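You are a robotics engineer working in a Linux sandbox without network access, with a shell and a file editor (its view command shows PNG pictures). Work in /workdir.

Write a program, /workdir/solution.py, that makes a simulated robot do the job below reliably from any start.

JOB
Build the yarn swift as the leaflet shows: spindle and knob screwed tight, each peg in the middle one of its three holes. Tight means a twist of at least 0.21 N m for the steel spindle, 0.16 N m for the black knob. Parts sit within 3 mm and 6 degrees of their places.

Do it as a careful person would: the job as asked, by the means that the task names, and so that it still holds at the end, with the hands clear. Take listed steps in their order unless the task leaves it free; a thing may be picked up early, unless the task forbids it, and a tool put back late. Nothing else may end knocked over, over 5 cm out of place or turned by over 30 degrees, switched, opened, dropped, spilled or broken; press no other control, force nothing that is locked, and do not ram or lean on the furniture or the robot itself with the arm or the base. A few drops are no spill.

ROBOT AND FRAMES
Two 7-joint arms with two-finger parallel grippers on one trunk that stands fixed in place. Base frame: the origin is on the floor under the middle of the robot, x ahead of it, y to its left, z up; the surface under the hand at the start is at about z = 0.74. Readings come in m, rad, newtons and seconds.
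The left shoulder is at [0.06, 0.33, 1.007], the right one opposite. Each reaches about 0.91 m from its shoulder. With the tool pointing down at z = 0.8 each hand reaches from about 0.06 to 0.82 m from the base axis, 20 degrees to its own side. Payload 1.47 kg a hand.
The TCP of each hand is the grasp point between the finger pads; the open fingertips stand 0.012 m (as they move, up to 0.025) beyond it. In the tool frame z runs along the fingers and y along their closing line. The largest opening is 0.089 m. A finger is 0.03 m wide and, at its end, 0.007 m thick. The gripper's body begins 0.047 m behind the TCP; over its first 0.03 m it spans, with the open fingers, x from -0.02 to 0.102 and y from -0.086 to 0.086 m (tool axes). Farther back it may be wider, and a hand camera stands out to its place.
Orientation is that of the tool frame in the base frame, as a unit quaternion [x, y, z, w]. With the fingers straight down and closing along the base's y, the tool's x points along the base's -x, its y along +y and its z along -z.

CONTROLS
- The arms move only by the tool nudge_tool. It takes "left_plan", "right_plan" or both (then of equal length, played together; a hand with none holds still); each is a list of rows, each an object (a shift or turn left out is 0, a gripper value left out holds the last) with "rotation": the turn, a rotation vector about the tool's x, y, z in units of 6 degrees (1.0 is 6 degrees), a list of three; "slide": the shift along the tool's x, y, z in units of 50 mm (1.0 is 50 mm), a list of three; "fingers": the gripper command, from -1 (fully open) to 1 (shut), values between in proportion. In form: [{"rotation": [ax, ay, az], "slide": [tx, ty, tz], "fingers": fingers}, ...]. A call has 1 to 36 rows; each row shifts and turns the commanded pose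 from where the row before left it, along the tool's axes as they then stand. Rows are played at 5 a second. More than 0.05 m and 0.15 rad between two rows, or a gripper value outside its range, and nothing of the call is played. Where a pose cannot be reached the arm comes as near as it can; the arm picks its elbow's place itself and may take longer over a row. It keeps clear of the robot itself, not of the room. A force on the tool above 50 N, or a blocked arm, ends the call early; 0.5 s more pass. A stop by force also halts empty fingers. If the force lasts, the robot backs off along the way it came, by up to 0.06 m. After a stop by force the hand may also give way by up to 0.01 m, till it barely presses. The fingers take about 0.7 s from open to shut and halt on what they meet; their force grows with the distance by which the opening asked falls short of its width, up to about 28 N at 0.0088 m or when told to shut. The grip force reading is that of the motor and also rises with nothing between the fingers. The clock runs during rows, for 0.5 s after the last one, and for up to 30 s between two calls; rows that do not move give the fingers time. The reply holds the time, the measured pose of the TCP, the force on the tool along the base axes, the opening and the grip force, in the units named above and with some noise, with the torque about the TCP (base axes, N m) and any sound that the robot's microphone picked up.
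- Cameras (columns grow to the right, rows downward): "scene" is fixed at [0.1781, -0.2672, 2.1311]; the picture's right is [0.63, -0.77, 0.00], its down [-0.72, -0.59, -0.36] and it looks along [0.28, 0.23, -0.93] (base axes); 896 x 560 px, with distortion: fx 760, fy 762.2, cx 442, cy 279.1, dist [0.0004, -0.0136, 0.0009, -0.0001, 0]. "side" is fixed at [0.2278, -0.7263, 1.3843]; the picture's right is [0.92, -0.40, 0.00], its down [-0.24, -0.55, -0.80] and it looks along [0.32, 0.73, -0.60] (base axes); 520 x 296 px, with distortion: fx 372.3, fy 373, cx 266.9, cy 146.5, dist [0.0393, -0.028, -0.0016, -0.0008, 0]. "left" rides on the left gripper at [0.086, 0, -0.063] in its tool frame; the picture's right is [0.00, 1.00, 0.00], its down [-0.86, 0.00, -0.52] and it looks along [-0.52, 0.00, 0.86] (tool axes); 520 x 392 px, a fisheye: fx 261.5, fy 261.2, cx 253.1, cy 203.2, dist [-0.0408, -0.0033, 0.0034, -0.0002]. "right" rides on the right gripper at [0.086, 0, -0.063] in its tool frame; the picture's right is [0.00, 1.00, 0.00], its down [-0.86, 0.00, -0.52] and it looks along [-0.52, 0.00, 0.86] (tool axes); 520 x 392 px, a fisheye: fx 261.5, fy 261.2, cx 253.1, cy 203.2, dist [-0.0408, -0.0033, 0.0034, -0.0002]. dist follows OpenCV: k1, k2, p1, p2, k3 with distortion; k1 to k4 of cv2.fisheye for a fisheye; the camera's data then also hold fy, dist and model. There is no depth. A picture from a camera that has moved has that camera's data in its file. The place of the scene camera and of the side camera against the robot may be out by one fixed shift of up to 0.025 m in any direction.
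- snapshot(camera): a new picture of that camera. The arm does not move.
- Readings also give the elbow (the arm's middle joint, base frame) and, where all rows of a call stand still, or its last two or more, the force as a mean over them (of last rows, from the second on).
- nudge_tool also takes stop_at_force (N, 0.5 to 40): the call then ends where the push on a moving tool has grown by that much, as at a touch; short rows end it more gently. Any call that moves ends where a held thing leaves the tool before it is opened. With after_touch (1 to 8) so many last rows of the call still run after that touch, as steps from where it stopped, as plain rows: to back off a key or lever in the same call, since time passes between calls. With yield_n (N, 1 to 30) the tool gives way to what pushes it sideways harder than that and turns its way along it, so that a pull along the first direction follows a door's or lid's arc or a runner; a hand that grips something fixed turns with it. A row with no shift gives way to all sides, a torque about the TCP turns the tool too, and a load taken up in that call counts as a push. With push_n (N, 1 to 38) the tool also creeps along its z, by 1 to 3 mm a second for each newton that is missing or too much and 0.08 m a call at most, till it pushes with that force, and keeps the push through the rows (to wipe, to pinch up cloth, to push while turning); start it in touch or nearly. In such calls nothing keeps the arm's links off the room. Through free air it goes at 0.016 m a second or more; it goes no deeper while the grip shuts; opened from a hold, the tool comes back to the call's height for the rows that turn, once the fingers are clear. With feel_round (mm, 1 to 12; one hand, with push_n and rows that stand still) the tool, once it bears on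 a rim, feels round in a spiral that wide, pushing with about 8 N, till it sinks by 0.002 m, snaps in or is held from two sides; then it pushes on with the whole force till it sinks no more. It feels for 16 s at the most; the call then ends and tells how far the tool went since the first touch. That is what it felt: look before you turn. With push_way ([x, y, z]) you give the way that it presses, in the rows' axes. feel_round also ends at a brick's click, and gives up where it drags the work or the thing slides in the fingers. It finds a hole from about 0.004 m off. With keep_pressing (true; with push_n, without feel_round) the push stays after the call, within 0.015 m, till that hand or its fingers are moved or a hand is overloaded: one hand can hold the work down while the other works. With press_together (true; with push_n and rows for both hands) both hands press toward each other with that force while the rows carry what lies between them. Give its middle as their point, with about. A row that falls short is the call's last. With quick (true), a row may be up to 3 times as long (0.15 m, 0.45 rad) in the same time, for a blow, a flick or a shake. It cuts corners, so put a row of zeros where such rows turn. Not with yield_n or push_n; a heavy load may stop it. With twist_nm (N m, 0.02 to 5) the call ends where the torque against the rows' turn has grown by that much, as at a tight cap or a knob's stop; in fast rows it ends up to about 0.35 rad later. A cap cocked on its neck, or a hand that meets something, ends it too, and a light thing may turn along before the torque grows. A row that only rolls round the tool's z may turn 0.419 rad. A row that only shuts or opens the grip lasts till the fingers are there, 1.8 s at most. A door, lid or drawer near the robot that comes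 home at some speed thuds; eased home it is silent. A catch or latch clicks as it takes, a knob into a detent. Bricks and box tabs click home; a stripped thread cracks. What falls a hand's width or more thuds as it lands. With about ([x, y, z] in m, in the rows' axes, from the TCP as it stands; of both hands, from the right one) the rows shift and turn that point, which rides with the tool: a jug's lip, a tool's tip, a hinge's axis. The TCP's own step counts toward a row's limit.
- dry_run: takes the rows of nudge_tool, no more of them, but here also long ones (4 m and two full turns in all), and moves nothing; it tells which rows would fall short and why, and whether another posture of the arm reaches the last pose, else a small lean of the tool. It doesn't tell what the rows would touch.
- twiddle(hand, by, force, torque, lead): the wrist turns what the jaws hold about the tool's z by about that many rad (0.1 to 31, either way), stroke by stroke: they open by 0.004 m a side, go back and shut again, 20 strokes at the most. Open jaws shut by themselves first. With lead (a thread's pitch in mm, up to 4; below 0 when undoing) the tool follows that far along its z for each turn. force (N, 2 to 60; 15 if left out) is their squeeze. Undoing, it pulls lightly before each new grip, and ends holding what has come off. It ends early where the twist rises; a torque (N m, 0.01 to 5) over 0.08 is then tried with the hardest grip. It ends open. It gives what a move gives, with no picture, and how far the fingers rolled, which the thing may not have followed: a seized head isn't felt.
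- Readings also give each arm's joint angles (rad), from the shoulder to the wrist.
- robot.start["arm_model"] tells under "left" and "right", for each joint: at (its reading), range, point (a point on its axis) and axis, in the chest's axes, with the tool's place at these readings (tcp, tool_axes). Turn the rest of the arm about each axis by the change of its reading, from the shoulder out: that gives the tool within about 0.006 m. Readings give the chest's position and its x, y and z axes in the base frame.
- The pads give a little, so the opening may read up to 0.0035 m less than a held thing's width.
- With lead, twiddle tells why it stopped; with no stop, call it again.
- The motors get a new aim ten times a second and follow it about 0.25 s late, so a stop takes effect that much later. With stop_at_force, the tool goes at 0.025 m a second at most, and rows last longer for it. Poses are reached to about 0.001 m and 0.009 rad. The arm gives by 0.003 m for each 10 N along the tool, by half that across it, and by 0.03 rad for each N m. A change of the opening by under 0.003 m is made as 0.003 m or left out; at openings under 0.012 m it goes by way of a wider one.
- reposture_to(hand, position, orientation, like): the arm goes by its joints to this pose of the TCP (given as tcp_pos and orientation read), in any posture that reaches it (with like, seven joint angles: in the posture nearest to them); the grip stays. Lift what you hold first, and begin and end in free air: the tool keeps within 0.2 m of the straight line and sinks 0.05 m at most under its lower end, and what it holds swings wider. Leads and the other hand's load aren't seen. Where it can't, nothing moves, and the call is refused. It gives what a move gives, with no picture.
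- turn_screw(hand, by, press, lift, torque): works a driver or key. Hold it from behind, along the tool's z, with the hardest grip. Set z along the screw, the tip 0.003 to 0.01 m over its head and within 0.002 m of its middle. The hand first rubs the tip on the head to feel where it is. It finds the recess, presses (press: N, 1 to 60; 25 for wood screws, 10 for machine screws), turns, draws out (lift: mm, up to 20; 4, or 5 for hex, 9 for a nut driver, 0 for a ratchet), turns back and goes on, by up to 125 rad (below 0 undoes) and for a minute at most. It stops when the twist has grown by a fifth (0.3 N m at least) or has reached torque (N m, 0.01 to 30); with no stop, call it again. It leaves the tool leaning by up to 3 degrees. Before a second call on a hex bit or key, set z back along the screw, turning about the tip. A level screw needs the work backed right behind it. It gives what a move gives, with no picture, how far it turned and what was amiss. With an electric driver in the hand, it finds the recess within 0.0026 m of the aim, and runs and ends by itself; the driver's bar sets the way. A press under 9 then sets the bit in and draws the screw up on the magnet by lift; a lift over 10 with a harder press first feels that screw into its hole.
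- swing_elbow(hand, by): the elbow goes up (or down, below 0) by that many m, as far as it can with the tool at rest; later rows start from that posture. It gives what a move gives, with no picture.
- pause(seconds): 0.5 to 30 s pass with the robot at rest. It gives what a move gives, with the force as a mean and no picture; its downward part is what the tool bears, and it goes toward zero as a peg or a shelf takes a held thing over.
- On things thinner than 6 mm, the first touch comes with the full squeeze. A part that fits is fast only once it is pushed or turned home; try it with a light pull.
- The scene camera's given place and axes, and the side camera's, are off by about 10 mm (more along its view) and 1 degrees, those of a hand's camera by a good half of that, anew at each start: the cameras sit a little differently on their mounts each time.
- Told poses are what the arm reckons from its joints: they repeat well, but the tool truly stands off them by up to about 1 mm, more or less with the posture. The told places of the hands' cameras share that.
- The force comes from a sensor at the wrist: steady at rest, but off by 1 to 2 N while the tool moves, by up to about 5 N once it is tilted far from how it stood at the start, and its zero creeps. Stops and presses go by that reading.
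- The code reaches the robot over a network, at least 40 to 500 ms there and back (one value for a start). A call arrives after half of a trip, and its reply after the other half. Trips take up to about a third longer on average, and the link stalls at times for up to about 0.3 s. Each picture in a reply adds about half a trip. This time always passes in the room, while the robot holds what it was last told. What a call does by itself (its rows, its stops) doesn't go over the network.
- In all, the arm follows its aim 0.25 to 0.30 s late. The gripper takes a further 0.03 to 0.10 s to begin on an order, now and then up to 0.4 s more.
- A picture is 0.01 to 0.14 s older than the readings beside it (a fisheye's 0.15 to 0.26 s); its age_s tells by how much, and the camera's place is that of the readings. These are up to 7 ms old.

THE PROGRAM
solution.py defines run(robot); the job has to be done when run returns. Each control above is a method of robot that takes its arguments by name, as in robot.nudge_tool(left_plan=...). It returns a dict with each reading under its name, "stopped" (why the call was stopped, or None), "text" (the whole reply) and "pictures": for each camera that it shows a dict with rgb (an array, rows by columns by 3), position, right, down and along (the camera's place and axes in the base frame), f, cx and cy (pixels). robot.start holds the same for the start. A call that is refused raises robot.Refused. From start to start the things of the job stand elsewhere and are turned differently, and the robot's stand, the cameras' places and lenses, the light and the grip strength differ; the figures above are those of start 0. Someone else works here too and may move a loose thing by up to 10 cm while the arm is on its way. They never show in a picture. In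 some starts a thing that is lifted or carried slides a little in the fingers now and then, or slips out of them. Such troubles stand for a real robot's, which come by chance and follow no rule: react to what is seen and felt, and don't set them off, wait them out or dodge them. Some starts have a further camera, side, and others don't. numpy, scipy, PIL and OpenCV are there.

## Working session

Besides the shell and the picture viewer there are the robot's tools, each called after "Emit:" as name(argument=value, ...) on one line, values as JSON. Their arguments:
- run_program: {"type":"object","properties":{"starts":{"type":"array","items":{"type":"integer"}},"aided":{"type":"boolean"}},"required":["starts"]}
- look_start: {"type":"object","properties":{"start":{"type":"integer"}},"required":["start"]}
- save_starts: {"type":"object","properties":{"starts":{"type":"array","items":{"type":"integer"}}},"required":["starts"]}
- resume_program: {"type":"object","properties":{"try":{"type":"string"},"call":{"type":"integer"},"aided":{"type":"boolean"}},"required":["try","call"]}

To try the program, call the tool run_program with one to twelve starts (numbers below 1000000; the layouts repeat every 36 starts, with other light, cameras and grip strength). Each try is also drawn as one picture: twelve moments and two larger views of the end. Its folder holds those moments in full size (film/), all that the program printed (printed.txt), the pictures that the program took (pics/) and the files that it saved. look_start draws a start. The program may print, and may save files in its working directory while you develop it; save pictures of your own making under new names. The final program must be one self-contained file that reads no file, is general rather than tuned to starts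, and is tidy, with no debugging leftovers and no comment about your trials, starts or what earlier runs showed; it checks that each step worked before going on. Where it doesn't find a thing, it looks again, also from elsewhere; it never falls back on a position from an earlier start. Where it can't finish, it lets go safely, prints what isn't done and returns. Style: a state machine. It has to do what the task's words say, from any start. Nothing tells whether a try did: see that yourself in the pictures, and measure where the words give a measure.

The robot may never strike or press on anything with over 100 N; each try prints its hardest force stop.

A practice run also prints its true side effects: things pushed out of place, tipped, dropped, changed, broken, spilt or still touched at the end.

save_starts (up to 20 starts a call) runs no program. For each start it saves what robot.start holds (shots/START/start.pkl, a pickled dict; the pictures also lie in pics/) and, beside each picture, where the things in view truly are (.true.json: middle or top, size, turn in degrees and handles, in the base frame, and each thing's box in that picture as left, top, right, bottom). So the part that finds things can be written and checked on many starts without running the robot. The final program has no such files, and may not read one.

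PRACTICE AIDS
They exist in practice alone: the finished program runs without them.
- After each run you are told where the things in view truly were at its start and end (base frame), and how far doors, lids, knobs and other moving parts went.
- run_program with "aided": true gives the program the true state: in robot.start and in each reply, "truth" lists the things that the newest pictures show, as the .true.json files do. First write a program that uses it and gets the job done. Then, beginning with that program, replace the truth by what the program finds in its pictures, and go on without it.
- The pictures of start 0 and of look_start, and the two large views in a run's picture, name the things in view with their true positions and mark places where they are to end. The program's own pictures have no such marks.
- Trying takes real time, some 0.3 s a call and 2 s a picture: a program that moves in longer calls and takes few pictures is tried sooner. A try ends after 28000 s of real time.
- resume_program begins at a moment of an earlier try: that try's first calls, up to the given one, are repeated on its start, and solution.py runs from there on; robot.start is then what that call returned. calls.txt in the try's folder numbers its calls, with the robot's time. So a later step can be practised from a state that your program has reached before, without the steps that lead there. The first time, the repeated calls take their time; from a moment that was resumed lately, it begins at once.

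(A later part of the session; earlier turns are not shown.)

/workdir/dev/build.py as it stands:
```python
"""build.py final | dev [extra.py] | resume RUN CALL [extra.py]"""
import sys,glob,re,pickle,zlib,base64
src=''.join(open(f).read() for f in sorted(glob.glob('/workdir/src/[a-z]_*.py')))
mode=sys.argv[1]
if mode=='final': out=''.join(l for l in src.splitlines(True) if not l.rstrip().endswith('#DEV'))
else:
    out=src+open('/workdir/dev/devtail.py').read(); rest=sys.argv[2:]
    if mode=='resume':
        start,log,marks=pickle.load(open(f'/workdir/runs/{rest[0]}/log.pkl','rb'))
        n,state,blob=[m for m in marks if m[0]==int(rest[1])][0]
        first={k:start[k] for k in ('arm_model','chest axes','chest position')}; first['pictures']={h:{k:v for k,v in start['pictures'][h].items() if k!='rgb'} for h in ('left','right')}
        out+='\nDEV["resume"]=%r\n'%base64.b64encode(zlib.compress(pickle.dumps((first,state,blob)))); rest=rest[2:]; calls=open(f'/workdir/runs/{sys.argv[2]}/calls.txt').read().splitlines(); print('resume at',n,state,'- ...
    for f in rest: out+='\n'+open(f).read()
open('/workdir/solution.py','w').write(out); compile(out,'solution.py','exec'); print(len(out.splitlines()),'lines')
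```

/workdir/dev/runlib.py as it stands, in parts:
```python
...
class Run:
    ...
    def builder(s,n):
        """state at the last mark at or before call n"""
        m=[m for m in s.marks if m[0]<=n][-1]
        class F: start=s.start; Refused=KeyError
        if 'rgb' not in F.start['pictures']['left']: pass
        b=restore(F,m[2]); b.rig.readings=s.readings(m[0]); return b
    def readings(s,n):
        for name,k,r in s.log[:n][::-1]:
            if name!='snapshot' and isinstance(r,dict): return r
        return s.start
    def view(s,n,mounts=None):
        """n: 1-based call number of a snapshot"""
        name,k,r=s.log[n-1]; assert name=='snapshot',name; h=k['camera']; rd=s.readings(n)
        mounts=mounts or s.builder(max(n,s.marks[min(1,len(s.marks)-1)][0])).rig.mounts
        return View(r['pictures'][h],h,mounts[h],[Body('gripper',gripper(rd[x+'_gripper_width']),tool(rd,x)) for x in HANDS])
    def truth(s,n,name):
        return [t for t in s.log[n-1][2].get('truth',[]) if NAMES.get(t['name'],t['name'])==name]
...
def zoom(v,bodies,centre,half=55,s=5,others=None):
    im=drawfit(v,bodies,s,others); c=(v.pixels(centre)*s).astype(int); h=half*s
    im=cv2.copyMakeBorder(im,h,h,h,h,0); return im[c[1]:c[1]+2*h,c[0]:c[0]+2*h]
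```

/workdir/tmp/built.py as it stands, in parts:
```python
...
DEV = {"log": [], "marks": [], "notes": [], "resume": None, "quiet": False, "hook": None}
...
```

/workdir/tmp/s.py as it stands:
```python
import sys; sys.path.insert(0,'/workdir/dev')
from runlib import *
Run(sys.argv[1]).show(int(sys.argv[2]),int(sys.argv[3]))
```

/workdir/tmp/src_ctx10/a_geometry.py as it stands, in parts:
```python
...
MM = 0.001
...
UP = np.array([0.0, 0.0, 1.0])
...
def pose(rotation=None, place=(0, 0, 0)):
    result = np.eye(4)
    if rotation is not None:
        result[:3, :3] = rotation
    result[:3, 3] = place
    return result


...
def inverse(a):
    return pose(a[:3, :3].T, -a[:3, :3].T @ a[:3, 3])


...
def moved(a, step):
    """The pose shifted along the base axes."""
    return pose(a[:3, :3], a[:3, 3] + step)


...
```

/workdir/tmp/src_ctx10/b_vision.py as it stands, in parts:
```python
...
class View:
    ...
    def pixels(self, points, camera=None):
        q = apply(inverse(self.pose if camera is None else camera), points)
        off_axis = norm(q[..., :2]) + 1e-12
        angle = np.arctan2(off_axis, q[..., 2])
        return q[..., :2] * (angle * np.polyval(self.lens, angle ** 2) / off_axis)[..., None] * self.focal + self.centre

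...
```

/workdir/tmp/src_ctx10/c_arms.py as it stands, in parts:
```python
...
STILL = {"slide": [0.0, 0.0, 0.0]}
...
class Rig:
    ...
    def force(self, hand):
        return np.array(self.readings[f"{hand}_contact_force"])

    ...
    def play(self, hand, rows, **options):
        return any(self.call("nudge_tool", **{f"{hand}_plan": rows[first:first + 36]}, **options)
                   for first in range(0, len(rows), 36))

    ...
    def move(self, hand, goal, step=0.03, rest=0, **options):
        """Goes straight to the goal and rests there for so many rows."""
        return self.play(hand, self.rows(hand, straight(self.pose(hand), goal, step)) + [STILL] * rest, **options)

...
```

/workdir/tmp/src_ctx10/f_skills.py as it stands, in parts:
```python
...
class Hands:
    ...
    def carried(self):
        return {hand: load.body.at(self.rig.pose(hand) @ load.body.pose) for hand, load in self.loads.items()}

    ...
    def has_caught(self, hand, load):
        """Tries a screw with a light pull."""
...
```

```bash
cd /workdir; for d in runs/029_* runs/031_*; do echo -n "$d: "; awk '/FETCH knob/{p=1} /CHECK knob/{p=0} p && /sight|ERR|load|aim|gap|stroke|pull|gauge|grip/{$1=""; printf "%s;", $0}' $d/notes.txt | cut -c1-520; echo; done; cat tmp/v1.py
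```

```text
runs/029_start10:  sight knob [1.2 -0.61 -0.00] 0.98 42; grip 29.40 26.10 [-0.10 0.0 0.30]; load 1 [0.77 0.19 0.03] [0.00 0.10 -0.00] 0.81 18; aim spindle [-0.07 0.22 -0.00] 0.90 21; gap 1.77 [-0.20 -0.10 0.30]; stroke 4.64 [0.42 0.12 -2.6] [-0.80 0.90 2.3] 0.05 False; stroke 9.88 [0.82 0.32 -1.7] [-0.80 0.70 3.5] 0.04 False; pull True 0.00 0.40; stroke 15.13 [0.22 0.02 -2.2] [-1.4 -0.60 4.3] 0.05 False; stroke 20.37 [0.52 0.72 -5.4] [-0.70 0.30 2.8] 0.05 False; stroke 25.61 [-0.08 -0.88 -6.5] [-1.1 -1.2 4.3] 0.03 False; stroke 30.8

runs/029_start13:  sight knob [0.64 -0.28 -0.00] 0.91 40; grip 28.90 27.70 [-0.10 0.40 0.60]; load 1 [-0.05 0.19 0.02] [-0.02 0.02 -0.00] 0.80 18; aim spindle [0.52 -0.18 0.00] 0.76 19; gap 2.19 [0.0 0.0 0.90]; stroke 4.55 [-0.32 -0.25 -3.0] [-1.4 0.30 3.0] 0.01 False; stroke 9.79 [0.48 -0.05 -2.5] [-0.80 0.20 3.4] 0.03 False; pull True 0.00 0.30; stroke 15.04 [0.48 0.35 -0.91] [-0.10 1.2 1.4] 0.00 False; stroke 20.28 [0.18 -0.65 -4.3] [-0.90 0.70 3.3] 0.05 False; stroke 25.52 [-0.02 -0.35 -5.7] [-0.70 -1.9 3.4] 0.03 False; stroke 3

runs/029_start14:  sight knob [1.0 -0.16 -0.00] 0.99 42; grip 30.00 28.50 [-0.30 -0.30 -0.20]; load 1 [0.39 -0.05 0.03] [0.00 0.07 -0.00] 0.77 19; aim spindle [0.14 -0.48 0.00] 0.84 20; gap 2.57 [-0.10 -0.30 -0.10]; stroke 4.70 [0.79 0.50 -2.6] [-2.9 -0.70 4.1] 0.05 False; stroke 9.94 [0.39 -0.50 -3.3] [-1.2 -0.40 4.2] 0.04 False; pull True 0.00 0.80; stroke 15.17 [0.69 0.70 -1.2] [-0.70 -0.30 1.8] 0.04 False; stroke 20.42 [-0.01 -0.80 -5.4] [1.5 0.60 1.6] 0.02 False; stroke 25.66 [-0.31 -0.40 -6.4] [-1.1 -2.3 3.3] 0.06 False; strok

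runs/029_start15:  sight knob [1.0 0.49 -0.00] 0.82 37; grip 28.90 28.00 [-0.60 0.30 -1.3]; load 1 [-0.83 -0.27 0.00] [-0.00 -0.00 -0.00] 0.90 20; sight knob [1.1 -0.67 -0.00] 0.99 42; grip 30.00 27.70 [0.0 0.10 0.60]; ERR knob [1.3 1.3 -0.23] tilt 0 0.31; load 1 [0.54 0.20 0.03] [0.01 0.10 -0.00] 0.71 17; aim spindle [-0.06 0.61 -0.00] 0.90 22; gap 2.37 [0.20 -0.10 0.80]; stroke 4.59 [0.98 0.18 -2.5] [-0.20 0.90 3.2] 0.02 False; stroke 9.84 [-0.22 -0.72 -2.6] [-0.50 1.0 2.8] 0.01 False; pull True 0.00 0.20; stroke 15.08 [0.68 -0.92

runs/029_start20: 
runs/029_start34:  sight knob [1.1 -0.12 -0.00] 0.96 42; grip 29.60 27.80 [0.60 -0.60 0.50]; load 1 [0.55 -0.20 0.03] [0.01 0.12 -0.00] 0.87 20; aim spindle [0.13 -0.30 0.00] 0.85 20; gap 1.47 [0.70 -0.50 0.40]; stroke 4.65 [-0.74 -0.26 -2.5] [0.30 -1.7 3.1] 0.00 False; stroke 9.89 [1.1 -0.36 -2.3] [3.4 0.10 2.7] 0.00 False; pull True 0.00 0.00; stroke 15.13 [-0.04 -0.66 -0.60] [-0.70 -2.2 1.8] 0.02 False; stroke 20.37 [-0.24 0.14 -4.1] [0.20 -0.30 3.2] 0.02 False; stroke 25.61 [0.06 0.44 -6.2] [0.30 -0.60 2.9] 0.02 False; stroke 30

runs/029_start6:  ERR knob [1.5 -0.54 -0.00] tilt 0 0.00; sight knob [1.8 -0.80 -0.00] 0.92 41; grip 28.90 27.60 [-0.40 0.10 0.70]; load 1 [-0.19 0.03 0.02] [0.01 0.03 -0.00] 0.78 18; aim spindle [0.53 -0.06 0.00] 1.00 16; gap 2.28 [0.0 0.0 0.40]; stroke 4.74 [-0.93 -0.69 -3.8] [-2.0 -0.30 3.6] 0.01 False; stroke 9.98 [0.67 -0.49 -2.7] [2.0 -0.60 3.3] 0.01 False; pull True 0.30 0.20; stroke 15.22 [-1.3 0.51 -1.4] [-2.7 0.40 3.7] 0.02 False; stroke 20.46 [1.8 -1.1 -4.6] [2.0 -0.20 4.2] 0.04 False; stroke 25.69 [-1.6 1.7 -6.2] [-1.6 

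runs/029_start9:  sight knob [1.6 1.2 -0.00] 0.87 39; grip 30.00 27.30 [-1.5 -1.1 1.3]; load 1 [-0.21 -0.29 0.00] [-0.01 0.05 0.00] 0.87 23; ERR knob [1.8 -0.76 -0.00] tilt 0 0.00; sight knob [2.4 -1.4 -0.00] 0.88 40; grip 29.30 27.60 [-1.0 0.0 0.0]; load 1 [-1.1 -0.08 0.01] [-0.01 0.02 -0.00] 0.61 15; aim spindle [0.47 0.90 -0.00] 1.00 17; gap -0.30 [-1.5 0.10 -0.10]; stroke 4.51 [-1.2 0.23 -0.62] [-2.1 -0.30 2.3] 0.03 False; stroke 9.75 [-0.23 0.23 -3.1] [-1.6 -0.30 1.6] 0.03 False; pull True 0.00 -0.10; stroke 14.99 [-0.83 -0.87

runs/031_start18:  sight knob [0.97 -0.10 -0.00] 0.96 42; grip 29.60 27.60 [-0.10 0.30 0.70]; load 1 [-0.24 -0.10 0.02] [0.01 0.04 -0.00] 0.81 18; aim spindle [-0.22 0.32 -0.00] 0.84 20; gap 1.98 [0.0 0.40 0.20]; stroke 4.62 [-0.67 0.28 -3.1] [-1.4 2.4 2.7] 0.01 False; stroke 9.87 [2.0 -1.0 -2.1] [2.0 1.1 2.9] 0.00 False; pull True 0.00 0.40; stroke 15.10 [-0.27 0.48 -0.60] [-1.2 -0.30 3.4] 0.01 False; stroke 20.34 [0.33 -0.22 -4.2] [-0.30 0.50 3.2] 0.00 False; stroke 25.58 [-0.37 -1.1 -5.9] [-0.60 -0.70 2.6] 0.00 False; stroke 30.8

runs/031_start19:  sight knob [0.65 -0.50 -0.00] 0.97 42; grip 29.10 28.40 [-0.10 -0.20 0.90]; load 1 [0.36 -0.10 0.02] [-0.01 0.05 -0.00] 0.81 19; aim spindle [0.28 -0.32 0.00] 0.91 21; gap 2.37 [0.30 -0.20 0.60]; stroke 4.67 [-0.31 -0.09 -3.5] [-1.7 -0.60 2.6] 0.01 False; stroke 9.91 [0.69 0.51 -3.1] [2.0 0.50 2.6] 0.00 False; pull True 0.00 0.50; stroke 15.15 [0.99 0.61 -1.9] [0.20 0.0 2.8] 0.01 False; stroke 20.39 [-1.0 -0.39 -4.7] [-0.30 -1.7 1.5] 0.01 False; stroke 25.63 [1.5 0.01 -5.3] [0.50 0.60 3.2] 0.02 False; stroke 30.87

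runs/031_start20:  sight knob [1.5 -1.0 0.00] 1.00 32; grip 29.50 28.20 [-0.50 -0.10 0.60]; load 1 [-0.49 -0.07 -0.00] [0.01 0.02 -0.00] 1.00 20; ERR knob [0.61 1.5 -0.00] tilt 0 0.00; sight knob [0.14 1.0 -0.00] 0.96 41; grip 29.50 28.10 [0.40 0.10 -0.50]; ERR knob [0.60 2.3 -0.32] tilt 0 0.42; load 1 [0.18 -0.03 0.02] [0.00 0.14 -0.00] 0.78 19; aim spindle [0.24 0.42 -0.00] 0.94 24; gap 1.28 [0.30 0.0 -0.60]; stroke 4.60 [-0.49 -0.49 -1.8] [-1.1 -0.40 2.0] 0.00 False; stroke 9.84 [0.41 -0.49 -3.0] [-0.30 -0.90 1.9] 0.01 False; pul

runs/031_start23:  ERR knob [1.3 -1.4 -0.00] tilt 0 0.00; sight knob [1.9 -2.1 -0.00] 0.91 39; grip 30.10 27.80 [-0.40 -0.30 0.30]; load 1 [0.48 -0.18 0.03] [0.02 0.18 -0.00] 0.73 17; aim spindle [0.15 -0.57 -0.00] 0.90 20; gap 2.66 [0.0 -0.20 0.20]; stroke 4.53 [0.20 1.2 -3.7] [-1.5 -0.20 3.0] 0.05 False; stroke 9.77 [2.3 -1.5 -2.3] [0.60 -0.70 3.6] 0.05 False; pull True 0.00 0.40; stroke 15.00 [0.10 0.59 -0.98] [-0.30 0.80 2.6] 0.02 False; stroke 20.24 [-0.00 -0.01 -5.5] [-0.60 -1.0 3.1] 0.04 False; stroke 25.48 [0.40 0.09 -5.4] [

runs/031_start24:  ERR knob [1.3 0.93 -0.00] tilt 0 0.00; sight knob [1.7 -0.83 -0.00] 0.94 41; grip 28.80 27.30 [-0.10 -0.20 -0.30]; ERR knob [-2.9 2.2 -0.13] tilt 0 0.31; load 1 [0.57 0.00 0.04] [0.00 0.16 -0.00] 0.67 15; ERR spindle [-1.5 1.1 -0.00] tilt 0 0.00; aim spindle [-0.77 0.36 -0.00] 0.99 15; gap 1.57 [-0.70 0.0 -0.50]; stroke 4.70 [-0.87 0.33 -2.0] [-2.1 -0.30 2.8] 0.04 False; stroke 9.94 [3.0 -1.3 -2.2] [2.0 -0.30 3.1] 0.03 False; pull True 0.00 1.00; stroke 15.18 [0.53 0.53 -0.99] [0.30 0.60 2.2] 0.00 False; stroke 20

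runs/031_start26:  ERR knob [1.8 0.30 0.00] tilt 0 0.00; sight knob [0.76 -0.14 0.00] 0.89 40; grip 29.60 24.80 [-0.50 0.40 -0.10]; load 1 [-0.42 0.04 0.02] [-0.01 0.06 -0.00] 0.84 21; aim spindle [-0.23 0.18 -0.00] 0.97 21; gap -0.22 [0.40 1.2 -2.5]; stroke 4.61 [-0.26 -0.43 -1.1] [-0.50 -1.0 2.6] 0.03 False; stroke 9.85 [0.44 0.27 -3.5] [-0.60 0.10 2.4] 0.04 False; pull True 0.00 0.40; stroke 15.09 [-0.16 -0.53 -1.3] [-1.9 -1.8 3.1] 0.03 False; stroke 20.33 [0.04 0.67 -4.7] [-0.70 0.0 2.8] 0.03 False; stroke 25.56 [0.04 -0.03 -5.8

runs/031_start27:  ERR knob [0.80 -1.5 -0.00] tilt 0 0.00; sight knob [-0.28 -1.1 -0.00] 0.90 40; grip 28.90 27.80 [-0.20 -0.30 -0.20]; load 1 [-1.0 -0.18 0.01] [0.01 0.04 -0.00] 0.86 20; aim spindle [-0.31 0.08 -0.00] 0.94 22; gap 2.49 [-0.10 -0.40 0.10]; stroke 4.50 [-1.3 -0.80 -2.6] [-0.60 -2.5 3.3] 0.03 False; stroke 9.74 [0.35 0.60 -2.8] [0.90 1.3 2.1] 0.04 False; pull True 0.00 0.20; stroke 14.97 [-0.05 -0.40 -1.5] [-1.5 -2.1 3.6] 0.03 False; stroke 20.22 [0.15 0.50 -5.0] [-0.50 -0.60 3.0] 0.03 False; stroke 25.46 [-0.05 -0.40

runs/031_start28:  sight knob [2.7 -0.06 -0.00] 0.90 39; grip 28.80 28.00 [0.80 -0.50 0.50]; ERR knob [-2.3 1.1 -0.04] tilt 0 0.13; load 1 [0.20 -0.11 0.04] [0.00 0.13 -0.00] 0.40 10; aim spindle [0.11 -0.37 0.00] 0.89 20; gap 2.60 [0.50 -0.40 0.40]; stroke 4.71 [0.21 0.36 0.47] [1.1 -1.5 2.9] 0.01 False; ERR knob [3055.2 -204.5 846.1] tilt 90 0.00;

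runs/031_start29: 
runs/031_start30:  sight knob [1.3 1.1 -0.00] 0.96 41; grip 30.00 23.70 [-0.30 0.90 0.50]; load 1 [0.01 -0.09 0.03] [0.00 -0.00 -0.00] 0.83 20; aim spindle [-0.10 -0.49 0.00] 0.88 19; gap 1.77 [-0.20 0.60 0.80]; stroke 4.65 [-0.79 0.18 -2.0] [-1.1 1.5 0.70] 0.00 False; stroke 9.88 [1.3 -1.5 -2.1] [1.7 -0.40 3.2] 0.03 False; pull True -0.20 -0.30; stroke 15.12 [0.11 -0.02 -0.90] [-0.10 -1.7 1.5] 0.01 False; stroke 20.36 [0.31 1.2 -4.4] [0.0 0.10 3.0] 0.02 False; stroke 25.60 [0.01 -0.92 -5.1] [-1.6 0.20 3.6] 0.03 False; stroke 30.84 

runs/031_start32:  sight knob [0.75 -0.14 -0.00] 0.98 42; grip 29.50 27.60 [-0.90 0.20 -0.10]; load 1 [0.63 0.08 0.03] [0.00 0.17 -0.00] 0.74 17; aim spindle [-0.10 -0.04 -0.00] 0.91 22; gap 1.87 [-1.1 0.50 -0.10]; stroke 4.62 [0.04 0.99 -3.0] [-2.9 0.0 3.1] 0.04 False; stroke 9.86 [1.5 -0.41 -2.6] [1.7 0.20 2.2] 0.04 False; pull True 0.00 0.20; stroke 15.10 [-0.76 0.59 -1.1] [-3.4 -0.20 2.6] 0.05 False; stroke 20.34 [0.64 0.29 -4.6] [-2.0 0.50 4.1] 0.05 False; stroke 25.58 [0.24 -0.91 -6.2] [-1.7 0.50 3.4] 0.05 False; stroke 30.83 

runs/031_start35: 
import sys; sys.path.insert(0,'/workdir/dev')
from runlib import *
def snaps(R,after,k):
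    return [i+1 for i,(n,_,_) in enumerate(R.log) if n=='snapshot' and i+1>after][:k]
if __name__=='__main__':
    ims=[]
    for a in sys.argv[1:]:
        run,after=a.split(':'); R=Run(run)
        for n in snaps(R,int(after),2):
            im=cv2.cvtColor(np.asarray(R.log[n-1][2]['pictures'][R.log[n-1][1]['camera']]['rgb']),cv2.COLOR_RGB2BGR).copy()
            cv2.putText(im,f'{run[4:]} {n}',(5,20),0,0.6,(0,255,255),2); ims.append(im)
    while len(ims)%4: ims.append(ims[0]*0)
    cv2.imwrite('/workdir/tmp/a.png',np.vstack([np.hstack(ims[i:i+4]) for i in range(0,len(ims),4)]))
```

```bash
cd /workdir; cat dev/runlib.py; cat dev/lib.py | head -60; cat dev/t53.py; python3 tmp/s.py 031_start28 224 234
```

```text
from lib import *
import built
class Run:
    def __init__(s,name):
        s.start,s.log,s.marks=pickle.load(open(f'/workdir/runs/{name}/log.pkl','rb'))
    def builder(s,n):
        """state at the last mark at or before call n"""
        m=[m for m in s.marks if m[0]<=n][-1]
        class F: start=s.start; Refused=KeyError
        if 'rgb' not in F.start['pictures']['left']: pass
        b=restore(F,m[2]); b.rig.readings=s.readings(m[0]); return b
    def readings(s,n):
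        for name,k,r in s.log[:n][::-1]:
            if name!='snapshot' and isinstance(r,dict): return r
        return s.start
    def view(s,n,mounts=None):
        """n: 1-based call number of a snapshot"""
        name,k,r=s.log[n-1]; assert name=='snapshot',name; h=k['camera']; rd=s.readings(n)
        mounts=mounts or s.builder(max(n,s.marks[min(1,len(s.marks)-1)][0])).rig.mounts
        return View(r['pictures'][h],h,mounts[h],[Body('gripper',gripper(rd[x+'_gripper_width']),tool(rd,x)) for x in HANDS])
    def truth(s,n,name):
        return [t for t in s.log[n-1][2].get('truth',[]) if NAMES.get(t['name'],t['name'])==name]
    def show(s,a,b):
        for i in range(a,min(b,len(s.log))+1):
            name,k,r=s.log[i-1]
            if name=='snapshot': print(i,'snap',k['camera']); continue
            if not isinstance(r,dict): print(i,name,r); continue
            h=k.get('hand') or ('left' if 'left_plan' in k else 'right')
            print(i,name[:5],h[0],len(k.get(h+'_plan',[])),{a:b for a,b in k.items() if a not in('hand','left_plan','right_plan','position','like','orientation','about')},'t%.1f'%r['time_s'],(np.array(r[h+'_tcp_pos'])*1000).round(1),'F',r[h+'_contact_force'],'M',r[h+'_moment'],'w%.1f'%(r[h+'_gripper_width']*1000),r['stopped'] or '')
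def sheet(R,ns,bodies=None,s=1.3,out='tmp/a.png',cols=2):
    ims=[]
    for n in ns:
        v=R.view(n); b=R.builder(n); bs=bodies or b.scene.bodies(); im=drawfit(v,bs,s); cv2.putText(im,'%d %s'%(n,v.hand),(5,20),0,0.6,(0,255,255),2); ims.append(im)
    while len(ims)%cols: ims.append(ims[0]*0)
    cv2.imwrite(out,np.vstack([np.hstack(ims[i:i+cols]) for i in range(0,len(ims),cols)]))
def zoom(v,bodies,centre,half=55,s=5,others=None):
    im=drawfit(v,bodies,s,others); c=(v.pixels(centre)*s).astype(int); h=half*s
    im=cv2.copyMakeBorder(im,h,h,h,h,0); return im[c[1]:c[1]+2*h,c[0]:c[0]+2*h]
import sys,pickle,glob,time,types; sys.path.insert(0,'/workdir/dev')
from mosaic import mosaic
_src=''.join(open(f).read() for f in sorted(glob.glob('/workdir/src/[a-z]_*.py')))+open('/workdir/dev/devtail.py').read()
open('/workdir/tmp/built.py','w').write(_src); sys.path.insert(0,'/workdir/tmp')
from built import *
np.set_printoptions(precision=3,suppress=True,linewidth=170)
def tool(r,h): return pose(Rotation.from_quat(r[h+'_orientation']).as_matrix(),r[h+'_tcp_pos'])
def mkview(e,mounts=None):
    return View(e[2],e[1],told_mount(e[2],tool(e[3],e[1])) if mounts is None else mounts[e[1]],[Body('gripper',gripper(e[3][h+'_gripper_width']),tool(e[3],h)) for h in HANDS])
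NAMES={'wooden spacer':'spacer','brass bearing ring':'ring','steel spindle':'spindle','black knob':'knob','peg block':'block','wooden peg':'peg'}
def truths(L):
    out=[]
    for e in L:
        for t in e[4] or []:
            if 'centre' in t and not any(o[0]==NAMES.get(t['name'],t['name']) and norm(o[1]-t['centre'])<0.01 for o in out): out.append((NAMES.get(t['name'],t['name']),np.array(t['centre']),t['yaw'],t['tilt']))
    return out
def drawfit(view,bodies,s=1.5,others=None,gamma=0.8):
    im=cv2.resize(np.uint8(255*(view.rgb[...,::-1]/255)**gamma),None,fx=s,fy=s,interpolation=cv2.INTER_CUBIC)
    for b in bodies:
        t=trace(view,b,[o for o in (others if others is not None else bodies) if o is not b],3)
        if not t: continue
        px=view.pixels(apply(b.pose,t.points)); m=t.misses(b.pose)
        for p,f,d in zip(px,t.found,m):
            cv2.circle(im,tuple(int(v) for v in ((p+.5)*s-.5)*16),14,(0,255,0) if f and abs(d)<1 else (0,255,255) if f and abs(d)<1.8 else (0,0,255),-1,cv2.LINE_AA,4)
    return im
"""in-hand sightings replayed with the present code"""
import sys; sys.path.insert(0,'/workdir/dev')
from runlib import *
import re
for d in sorted(glob.glob('/workdir/runs/028_*')):
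    R=Run(d.split('/')[-1]); out=[]
    for i,(n,state,_) in enumerate(R.marks):
        if state not in ('MOUNT','HAND_OVER'): continue
        if i+1<len(R.marks) and R.marks[i+1][0]==n: continue
        b=R.builder(n); end=R.marks[i+1][0]
        if not b.loads: continue
        (hand,load),=b.loads.items(); kind=load.body.kind
        snaps=[k+1 for k in range(n,end) if R.log[k][0]=='snapshot']
        ns=snaps[:2] if state=='HAND_OVER' else [k for k in snaps if R.log[k-1][1]['camera']==hand][:1]
        if not ns: continue
        b.rig.readings=R.readings(ns[-1]); T=R.truth(ns[-1],kind)
        if not T: continue
        held=b.carried()[hand]; t=min(T,key=lambda t:norm(held.middle-t['centre'])); e0=(held.middle-t['centre'])*1000
        built.DEV['notes'].clear(); m=b.sight_load(hand,[R.view(k) for k in ns]); e1=(b.carried()[hand].middle-t['centre'])*1000
        if norm(e0)>2 or norm(e1)>2 or m.refuted: print(d[-7:],ns,kind,e0.round(1),'->',e1.round(1),'%.2f %d %d'%(m.share,m.count,m.shown),[l for l in built.DEV['notes'] if 'slid' in l])
224 nudge r 4 {} t550.9 [ 719.9 -311.7  801.4] F [0.6, -0.5, -0.3] M [0.09, 0.08, 0.01] w28.8 
225 nudge r 26 {} t556.9 [519.6 -15.2 908.1] F [0.7, -0.2, 0.0] M [0.04, 0.09, 0.0] w28.8 
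226 snap right
227 nudge r 1 {} t558.5 [519.4 -16.2 901.4] F [0.6, -0.3, 0.3] M [0.05, 0.08, 0.01] w28.8 
228 nudge r 3 {} t559.8 [519.3 -16.7 891.4] F [0.8, -0.3, 0.2] M [0.04, 0.11, 0.0] w28.8 
229 nudge r 3 {} t561.0 [518.9 -15.9 891.3] F [0.6, -0.6, 0.2] M [0.09, 0.08, 0.0] w28.8 
230 nudge r 3 {} t562.3 [520.2 -16.2 891.3] F [0.5, -0.5, 0.1] M [0.07, 0.07, 0.0] w28.8 
231 nudge r 12 {'stop_at_force': 3.0} t564.4 [518.6 -16.6 884.7] F [0.5, -0.4, 0.4] M [0.06, 0.05, 0.01] w28.8 stopped in row 7 (right hand): the force on the tool changed by as much as was asked; the commanded pose now lies on the row's line, as far along as the tool got
232 nudge r 34 {'push_n': 3, 'twist_nm': 0.13} t572.1 [518.1 -15.9 884.7] F [1.1, -1.5, 2.9] M [0.05, 0.04, 0.01] w28.8 
233 nudge r 17 {} t577.4 [517.8 -15.7 882. ] F [0.6, -0.3, -0.1] M [0.05, 0.09, 0.0] w0.0 
234 nudge r 8 {} t580.2 [518.3 -15.7 942.3] F [0.5, -0.2, -0.1] M [0.04, 0.08, 0.0] w59.9 
```

```bash
cd /workdir; sed -n 1,330p src/b_vision.py
```

```text
# ---------------------------------------------------------------------------------------------
# Pictures
# ---------------------------------------------------------------------------------------------

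WARM = ("beech", "walnut", "brass")
# The materials against which a part's outline cannot be made out.
ALIKE = {"beech": WARM, "walnut": WARM, "brass": ("brass",), "black": ("black",)}


def ramp(value, low, high):
    return np.clip((value - low) / (high - low), 0, 1).astype(np.float32)


def sample(image, pixels):
    pixels = np.asarray(pixels, np.float32)
    return cv2.remap(image, pixels[..., 0], pixels[..., 1], cv2.INTER_LINEAR, borderMode=cv2.BORDER_REPLICATE)


def told_mount(picture, tool_pose):
    """The camera's pose in the tool frame, as the robot tells it."""
    axes = Rotation.from_matrix(np.c_[picture["right"], picture["down"], picture["along"]]).as_matrix()
    return inverse(tool_pose) @ pose(axes, picture["position"])


class View:
    """A hand camera's picture, with the grippers as they stood when it was taken."""

    def __init__(self, picture, hand, mount, grippers):
        self.hand, self.grippers = hand, grippers
        self.tool = grippers[HANDS.index(hand)].pose
        self.pose = self.tool @ mount
        self.focal = np.array([picture["f"], picture.get("fy", picture["f"])])
        self.centre = np.array([picture["cx"], picture["cy"]])
        self.lens = np.r_[picture["dist"][3::-1], 1.0]
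        self.rgb = cv2.GaussianBlur(np.asarray(picture["rgb"], np.float32), (0, 0), 0.6)
        self.size = np.array(self.rgb.shape[1::-1])
        self.classify()

    @property
    def eye(self):
        return self.pose[:3, 3]

    def pixels(self, points, camera=None):
        q = apply(inverse(self.pose if camera is None else camera), points)
        off_axis = norm(q[..., :2]) + 1e-12
        angle = np.arctan2(off_axis, q[..., 2])
        return q[..., :2] * (angle * np.polyval(self.lens, angle ** 2) / off_axis)[..., None] * self.focal + self.centre

    def rays(self, pixels):
        q = (pixels - self.centre) / self.focal
        reach = angle = norm(q) + 1e-12
        for _ in range(6):
            angle = reach / np.polyval(self.lens, angle ** 2)
        local = np.concatenate([q * (np.sin(angle) / reach)[..., None], np.cos(angle)[..., None]], -1)
        return local @ self.pose[:3, :3].T

    def shows(self, pixels, margin=4):
        inside = ((pixels > margin) & (pixels < self.size - 1 - margin)).all(-1)
        return inside & (norm((pixels - self.centre) / self.focal) < 0.98)

    @cached_property
    def grain(self):
        """The strength of the edge at each pixel, times the cosine and sine of twice its direction."""
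        down, right = np.gradient(np.log(cv2.GaussianBlur(self.rgb, (0, 0), 0.7) + 8), axis=(0, 1))
        strength = (right ** 2 + down ** 2).sum(2) + 0.04 ** 2
        return np.dstack([(right ** 2 - down ** 2).sum(2), 2 * (right * down).sum(2)]) * (self.open / strength)[..., None]

    def classify(self):
        """Sorts the pixels into materials by their tint against the table's."""
        logs = np.log(cv2.GaussianBlur(self.rgb, (0, 0), 0.7) + 4)
        orange, red = logs[..., 0] - logs[..., 2], logs[..., 0] - logs[..., 1]
        rows, columns = np.mgrid[2:self.size[1]:4, 2:self.size[0]:4]
        grid = np.stack([columns, rows], -1)
        rays = self.rays(grid)
        hidden = np.any([np.isfinite(body.cast(self.eye, rays.reshape(-1, 3))) for body in self.grippers], 0)
        hidden = cv2.dilate(hidden.reshape(rows.shape).astype(np.uint8), np.ones((5, 5)))
        self.open = 1 - cv2.resize(hidden.astype(np.float32), tuple(self.size))
        spots = self.eye + rays * ((TABLE - self.eye[2]) / np.minimum(rays[..., 2], -0.01))[..., None]
        table = (self.shows(grid) & (hidden == 0) & (orange[rows, columns] < 0.42)
                 & (np.abs(spots[..., 0] - 0.53) < 0.25) & (np.abs(spots[..., 1]) < 0.36))
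        tints = [np.median(t[rows, columns][table]) for t in (orange, red)] if table.sum() > 300 else (0.12, 0.02)
        orange, red = orange - tints[0], red - tints[1]
        self.warmth = self.rgb[..., 0] - np.float32(np.exp(tints[0] + 0.05)) * self.rgb[..., 2]
        warm = ramp(orange, 0.28, 0.45)
        walnut = ramp(red - 0.10 - 0.37 * orange, -0.02, 0.02)
        brass = ramp(0.30 * orange - red, -0.03, 0.03)
        self.light = logs[..., 1]
        self.materials = {"warm": warm, "walnut": warm * walnut, "brass": warm * brass,
                          "beech": warm * (1 - walnut) * (1 - brass),
                          "coloured": np.maximum(warm, ramp(np.maximum(np.abs(red), -orange), 0.25, 0.4))}


# ---------------------------------------------------------------------------------------------
# Fitting a part's outline to pictures
# ---------------------------------------------------------------------------------------------

@dataclass
class Trace:
    """Points of a part's outline in one view, and where the picture has its edges beside them."""
    view: View
    points: np.ndarray
    outward: np.ndarray
    normals: np.ndarray
    edges: np.ndarray
    found: np.ndarray

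    def misses(self, part_pose, camera=None):
        """How many pixels each point lies outside of its edge."""
        return (self.view.pixels(apply(part_pose, self.points), camera) * self.normals).sum(1) - self.edges


def outline(view, body, others):
    """The part's visible outline and hole rims.

    Gives the points and their outward directions in the part's frame, the same in the picture,
    and which of them have shade beyond them.
    """
    shape, eye = body.shape, apply(inverse(body.pose), view.eye)
    points, tangents, facing = shape.edges
    flanks = shape.flanks(eye)
    points, tangents = np.vstack([points, flanks]), np.vstack([tangents, np.tile(UP, (len(flanks), 1))])
    facing = np.r_[facing, np.zeros(len(flanks))]
    depth, rays = norm(points - eye), unit(points - eye)
    across = unit(np.cross(rays, tangents))
    ahead, behind = (shape.cast(eye, rays + side * 2e-4 * across) for side in (1, -1))
    rim = (facing * rays[:, 2] < -0.3) & (ahead > depth - 0.5 * MM)
    keep = rim | ((facing == 0) & (np.isfinite(ahead) != np.isfinite(behind)))
    sign = np.where(rim, np.sign((across * np.cross(UP, tangents)).sum(1)), np.where(np.isfinite(ahead), -1, 1))
    shaded = rim
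    if shape.material == "walnut" and len(shape.boxes):
        # Dark side faces merge with their shadows, so the top face's border is used as well.
        up, half = np.rint(body.pose[2, :3]), np.ptp(shape.corners, axis=0) / 2
        from_top = points - shape.middle - up * half
        crease = ~keep & (np.abs(from_top @ up) < 0.1 * MM) & (np.abs(from_top) > half - 0.1 * MM).any(1)
        keep, shaded, sign = keep | crease, rim | crease, np.where(crease, np.sign((across * from_top).sum(1)), sign)
    points, rim, shaded, depth, outward = (a[keep] for a in (points, rim, shaded, depth, across * sign[:, None]))
    rays, across = rays[keep] @ body.pose[:3, :3].T, outward @ body.pose[:3, :3].T
    pixels = view.pixels(view.eye + rays)
    along = unit(view.pixels(view.eye + rays + 1e-3 * np.cross(across, rays)) - pixels)
    normals = along[:, ::-1] * [1, -1]
    normals *= np.sign(((view.pixels(view.eye + rays + 1e-3 * across) - pixels) * normals).sum(1))[:, None]

    keep = view.shows(pixels)
    inner, outer = unit(rays - 0.008 * across), unit(rays + 0.012 * across)
    for other in others + (view.grippers if body.kind != "fingertips" else []):
        towards = other.middle - view.eye
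        if other is body or not keep.any() or norm(np.cross(rays[keep], towards)).min() > other.shape.radius + 0.01:
            continue
        beside = other.cast(view.eye, outer)
        keep &= np.minimum(other.cast(view.eye, inner), beside) > depth
        if other.shape.material in ALIKE.get(shape.material, ()):
            keep &= rim | np.isinf(beside)
    return points[keep], outward[keep], pixels[keep], normals[keep], shaded[keep]


def trace(view, body, others, reach):
    """Looks for the part's edges within reach pixels of where they should be."""
    points, outward, pixels, normals, shaded = outline(view, body, others)
    if len(points) < 6:
        return None
    offsets = np.arange(-reach - 2.5, reach + 2.51, 0.5)
    spots = pixels[:, None] + normals[:, None] * offsets[:, None]
    rgb = sample(view.rgb, spots)

    def fall(profile):
        return profile[:, :-4] - profile[:, 4:]

    if body.shape.material in WARM:
        warmth = sample(view.warmth, spots)
        rough = np.maximum(shaded[:, None] * fall(np.log(rgb[..., 0] + 20)) / 0.2, fall(warmth / (rgb[..., 0] + 30)) / 0.08)
        fine = fall(warmth)
    elif body.shape.material == "black":
        rough, fine = -fall(np.log(rgb[..., 0] + 8)) / 0.09, -fall(rgb[..., 0])
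    else:
        rough = fine = np.abs(fall(np.log(rgb + 8))).max(-1) / 0.06
    offsets = offsets[2:-2]
    peak = (rough[:, 3:-3] >= rough[:, 2:-4]) & (rough[:, 3:-3] >= rough[:, 4:-2])
    merit = np.minimum(rough[:, 3:-3], 2.0) * peak * np.exp(-0.5 * (offsets[3:-3] / reach) ** 2)
    best = merit.argmax(1) + 3
    rows = np.arange(len(best))
    window = best[:, None] + np.arange(-3, 4)
    mass = fine[rows[:, None], window]
    mass = np.maximum(mass - 0.5 * mass.max(1, keepdims=True), 0) + 1e-9
    where = (mass * offsets[window]).sum(1) / mass.sum(1)
    found = (rough[rows, best] > 1) & (merit.max(1) > 0)
    return Trace(view, points, outward, normals, (pixels * normals).sum(1) + where, found)


def solve(errors, traces, spread, tolerance, x):
    """A robust least-squares step from x. errors(x): the traces' errors; spread: x's prior about zero."""
    weights = np.concatenate([t.found * min(1.0, 30 / max(t.found.sum(), 1)) / 0.4 ** 2 for t in traces])
    start = errors(x)
    slopes = np.array([(errors(x + 1e-3 * step) - start) / 1e-3 for step in np.diag(spread)]).T
    step = np.zeros(len(x))
    for scale in tolerance * np.array([4, 2, 1, 1, 1]):
        weighed = slopes.T * weights / (1 + ((start + slopes @ step) / scale) ** 2) ** 2
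        step = -np.linalg.solve(weighed @ slopes + np.eye(len(x)), weighed @ start + x / spread)
    return x + step * spread


@dataclass
class Match:
    """A fitted part. share: how much of its outline the pictures bear out, in the worst direction."""
    body: Body
    share: float
    count: int
    shown: int

    def __bool__(self):
        return bool(self.share > (0.42 if self.body.shape.material in ("steel", "paper") else 0.5) and self.count >= 12)

    @property
    def merit(self):
        return self.share * self.count ** 0.25

    @property
    def refuted(self):
        """Whether the pictures show the place well, and the part is not there."""
        return self.shown >= 25 and self.share < 0.3


def judge(body, views, others, riders=()):
    agree, weights = [np.zeros(0)], [np.zeros((0, 3))]
    for each, view in itertools.product([body, *riders], views):
        slack = np.clip(0.9 * MM * view.focal[0] / norm(each.middle - view.eye), 1.0, 1.7)
        if t := trace(view, each, others, round(3 * slack)):
            agree.append(t.found * ramp(np.abs(t.misses(each.pose)) / slack, 2.2, 1.0))
            weights.append((t.outward @ each.pose[:3, :3].T @ body.pose[:3, :3]) ** 2)
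    agree, weights = np.concatenate(agree), np.vstack(weights)
    shares = (agree @ weights + 4 * agree.sum() / max(len(agree), 1)) / (weights.sum(0) + 4)
    return Match(body, shares.min(), int(agree.sum()), len(agree))


def fit(body, views, others, spread, axes=None, reaches=(8, 5, 3, 3), riders=()):
    """Fits a part, and riders that are joined to it, to the views.

    spread: how far it may shift (mm) along, and turn (degrees) about, each of the axes.
    """
    spread = np.r_[np.array(spread) * [MM, MM, MM, DEG, DEG, DEG], 0.5] + 1e-7
    frame, group = pose(axes, body.middle), [body, *riders]
    others = [other for other in others if other not in group]

    def change(y):
        return frame @ shift(*y[:3]) @ turn(*y[3:6]) @ inverse(frame)

    def errors(y):
        move = change(y)
        return np.concatenate([t.misses(move @ each.pose) + y[6] for each, t in traces])

    x = np.zeros(7)
    for reach in (*reaches, None):
        now = [each.at(change(x) @ each.pose) for each in group]
        traces = [(each, t) for each, placed in zip(group, now) for view in views
                  if reach and (t := trace(view, placed, others + now, reach))]
        if not traces:
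            return judge(now[0], views, others + now, now[1:])
        x = solve(errors, [t for _, t in traces], spread, 0.25 * reach, x)


LYING, STANDING = (15, 15, 0, 0, 0, 8), (1, 1, 1, 1, 1, 0)


# ---------------------------------------------------------------------------------------------
# Searching the table
# ---------------------------------------------------------------------------------------------

CELL = 2 * MM
WHOLE_TABLE = np.array([[0.15, -0.62], [1.0, 0.62]])


class Plan:
    """The views laid onto a level plane, as maps whose rows run along x and columns along y."""

    def __init__(self, views, bounds, height, known):
        self.origin = np.maximum(bounds[0], WHOLE_TABLE[0])
        counts = np.maximum(np.ceil((np.minimum(bounds[1], WHOLE_TABLE[1]) - self.origin) / CELL), 2).astype(int)
        self.spots = np.dstack([*(np.mgrid[:counts[0], :counts[1]] * CELL + self.origin[:, None, None]),
                                np.full(counts, height)])
        self.layers = []
        for view in views:
            pixels = view.pixels(self.spots)
            steep = (view.eye[2] - height) / norm(self.spots - view.eye)
            weight = (view.shows(pixels) * sample(view.open, pixels) * ramp(steep, 0.4, 1.0) ** 2).astype(np.float32)
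            taken = np.zeros(counts, np.uint8)
            for body in known:
                for hull in body.shape.hulls:
                    corners = apply(body.pose, hull)
                    stretch = (view.eye[2] - height) / np.maximum(view.eye[2] - corners[:, 2:], 0.01)
                    cells = ((view.eye + (corners - view.eye) * stretch)[:, :2] - self.origin) / CELL
                    cv2.fillConvexPoly(taken, cv2.convexHull(np.rint(cells[:, ::-1]).astype(np.int32)), 1)
            if weight.any():
                self.layers.append((view, pixels, weight, 1 - cv2.dilate(taken, np.ones((3, 3)))))

    def evidence(self, material):
        """From 0 to 1, how much each cell looks like the material and belongs to no known part."""
        total, weights = (np.zeros(self.spots.shape[:2], np.float32) for _ in range(2))
        for view, pixels, weight, free in self.layers:
            if material in view.materials:
                looks = sample(view.materials[material], pixels)
            else:
                light = sample(view.light, pixels)
                looks = 1 - cv2.dilate(sample(view.materials["coloured"], pixels), np.ones((3, 3)))
                if material == "black":
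                    looks *= ramp(cv2.morphologyEx(light, cv2.MORPH_BLACKHAT, np.ones((25, 25))), 0.08, 0.35)
                elif material == "steel":
                    closed, opened = (cv2.morphologyEx(light, op, np.ones((7, 7))) for op in (cv2.MORPH_CLOSE, cv2.MORPH_OPEN))
                    looks *= ramp(closed - opened, 0.06, 0.4)
                else:
                    looks *= ramp(np.roll(light, -2, 0) - np.roll(light, 2, 0), 0.08, 0.3)
            total += weight * looks * free
            weights += weight * (0.15 + 0.85 * free)
        return total / (weights + 0.02)


def stencil(body):
    """A filter that rewards the body's footprint and marks down the band around it."""
    half = int(body.shape.radius / CELL) + 7
    inside = np.zeros((2 * half + 1, 2 * half + 1), np.uint8)
    for hull in body.shape.hulls:
        cells = apply(body.pose, hull)[:, 1::-1] / CELL + half
        cv2.fillConvexPoly(inside, cv2.convexHull(np.rint(cells * 16).astype(np.int32)), 1, shift=4)
    away = cv2.distanceTransform(1 - inside, cv2.DIST_L2, 3)
    band = (away > 2) & (away <= 6)
    return (inside / inside.sum() - 0.7 * band / band.sum()).astype(np.float32)


def headings(kind, attitude):
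    """The turns about the vertical that make a part in this attitude look different."""
```

```bash
cd /workdir; cat > tmp/k1.py <<'E'
import sys; sys.path.insert(0,'/workdir/dev')
from runlib import *
ims=[]
for name in ['031_start28','031_start24','031_start18','029_start9']:
    R=Run(name); n=[m[0] for m in R.marks if m[1]=='MOUNT' and R.builder(m[0]).step.name=='knob'][0]
    b=R.builder(n); (h,load),=b.loads.items(); k=[i+1 for i in range(n,n+8) if R.log[i][0]=='snapshot'][0]
    b.rig.readings=R.readings(k); v=R.view(k); held=b.carried()[h]
    kk=[i+1 for i in range(n-8,n) if R.log[i][0]=='snapshot'][-1]
    print(name,k,(inverse(v.tool)@held.pose)[:3,3]*1000,[t['centre'] for t in R.truth(k,'knob')],held.middle)
    ims.append(np.vstack([zoom(v,[held],held.middle,50,4),cv2.resize(np.uint8(255*(v.rgb[...,::-1]/255)**.5)[int(v.pixels(held.middle)[1])-50:int(v.pixels(held.middle)[1])+50,int(v.pixels(held.middle)[0])-50:int(v.pixels(held.middle)[0])+50],(400,400),interpolation=cv2.INTER_CUBIC)]))
cv2.imwrite('/workdir/tmp/a.png',np.hstack(ims))
E
python3 tmp/k1.py; grep -n '"knob"' src/a_geometry.py
```

```text
031_start28 226 [ 0.781  0.    31.099] [[0.521, -0.016, 0.887]] [ 0.519 -0.015  0.887]
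031_start24 207 [-0.362  0.    31.096] [[0.541, -0.02, 0.889]] [ 0.539 -0.018  0.889]
031_start18 233 [ 0.094 -0.    30.701] [[0.56, -0.06, 0.888]] [ 0.559 -0.06   0.888]
029_start9 239 [-0.608  0.    30.798] [[0.518, -0.034, 0.888]] [ 0.519 -0.032  0.888]
228:    "knob": Shape("black", drums=[(10, 0, 6), (14.6, 6, 20)]),
308:    "knob": [np.eye(4), turn(y=np.pi), turn(y=np.pi / 2)],
```

View /workdir/tmp/a.png

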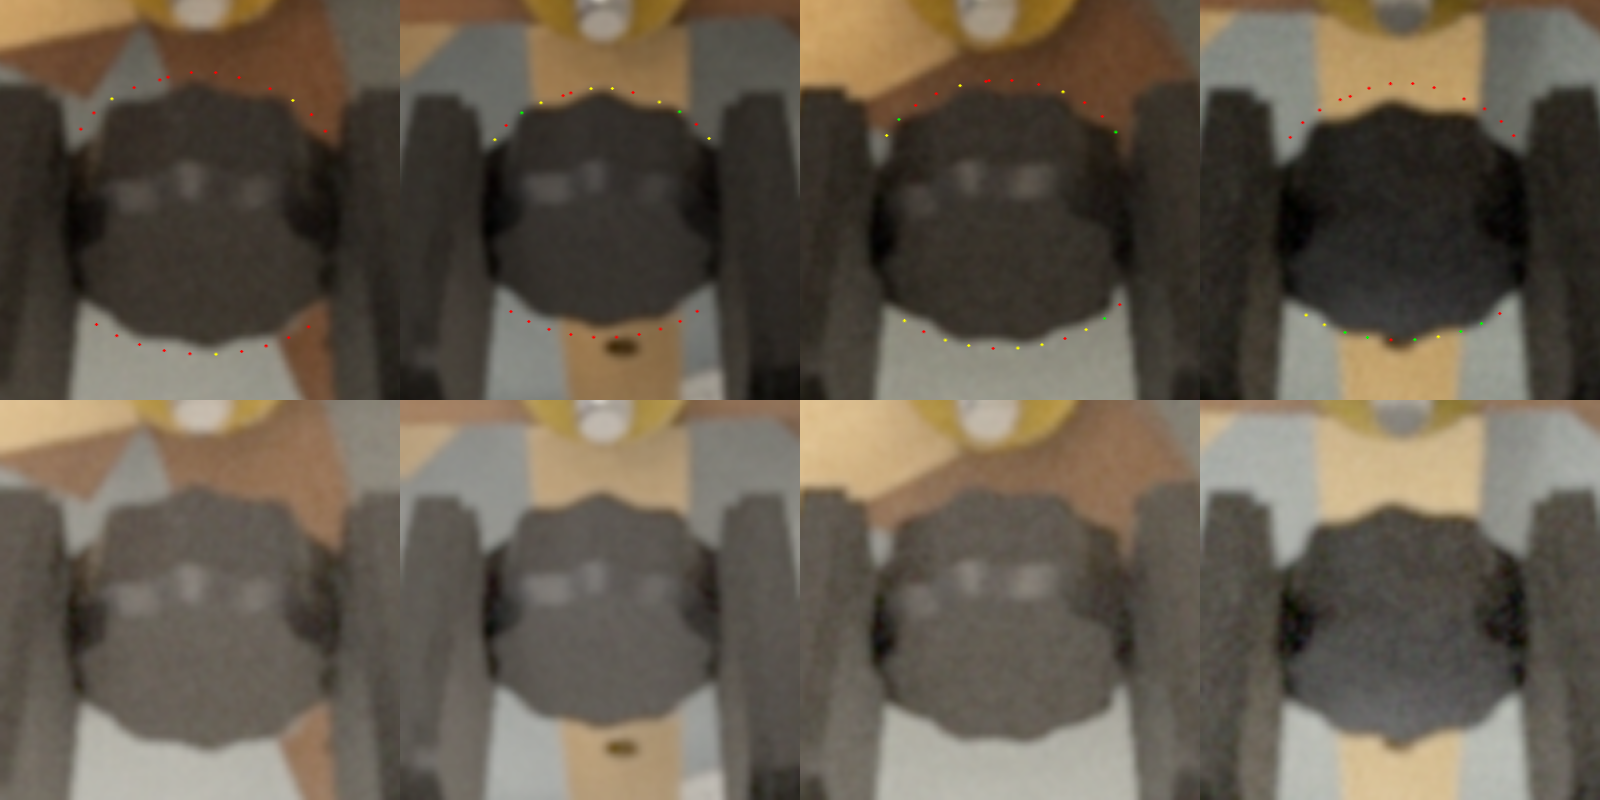

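```bash
cd /workdir; cat > tmp/e1.py <<'E'
def main(b, state):
    DEV["echo"]=True
    rig=b.rig; (hand,load),=b.loads.items(); p0=rig.pose(hand)
    def show(t): print(t,((rig.pose(hand)-p0)[:3,3]*1000).round(1),rig.force(hand),rig.readings["time_s"],rig.readings["stopped"])
    def tr():
        T=rig.robot.snapshot(camera=hand)["truth"]; print([(t["name"][-7:],t["centre"],t["tilt"]) for t in T if any(k in t["name"] for k in("knob","spindle"))])
    show("start"); tr()
    rig.play(hand,[STILL]*6,push_n=3); show("push")
    print("caught?",b.has_caught(hand,load)); show("pulled")
    for d in ([0,0],[2.5,0],[-2.5,0],[0,2.5],[0,-2.5],[3,3]):
        rig.move(hand,moved(p0,8*MM*UP)); rig.move(hand,moved(p0,np.r_[d,3]*MM),rest=2); show("over %s"%d)
        rig.play(hand,[STILL]*2,push_n=5,feel_round=4); show(" felt"); print("   ",[l for l in rig.readings["text"].split("\n") if "fel" in l or "went" in l][:2]); 
    tr()
DEV["main"]=main
E
python3 dev/build.py resume 031_start28 231 tmp/e1.py
```

```text
resume at 231 SCREW -> call 231
2692 lines
```

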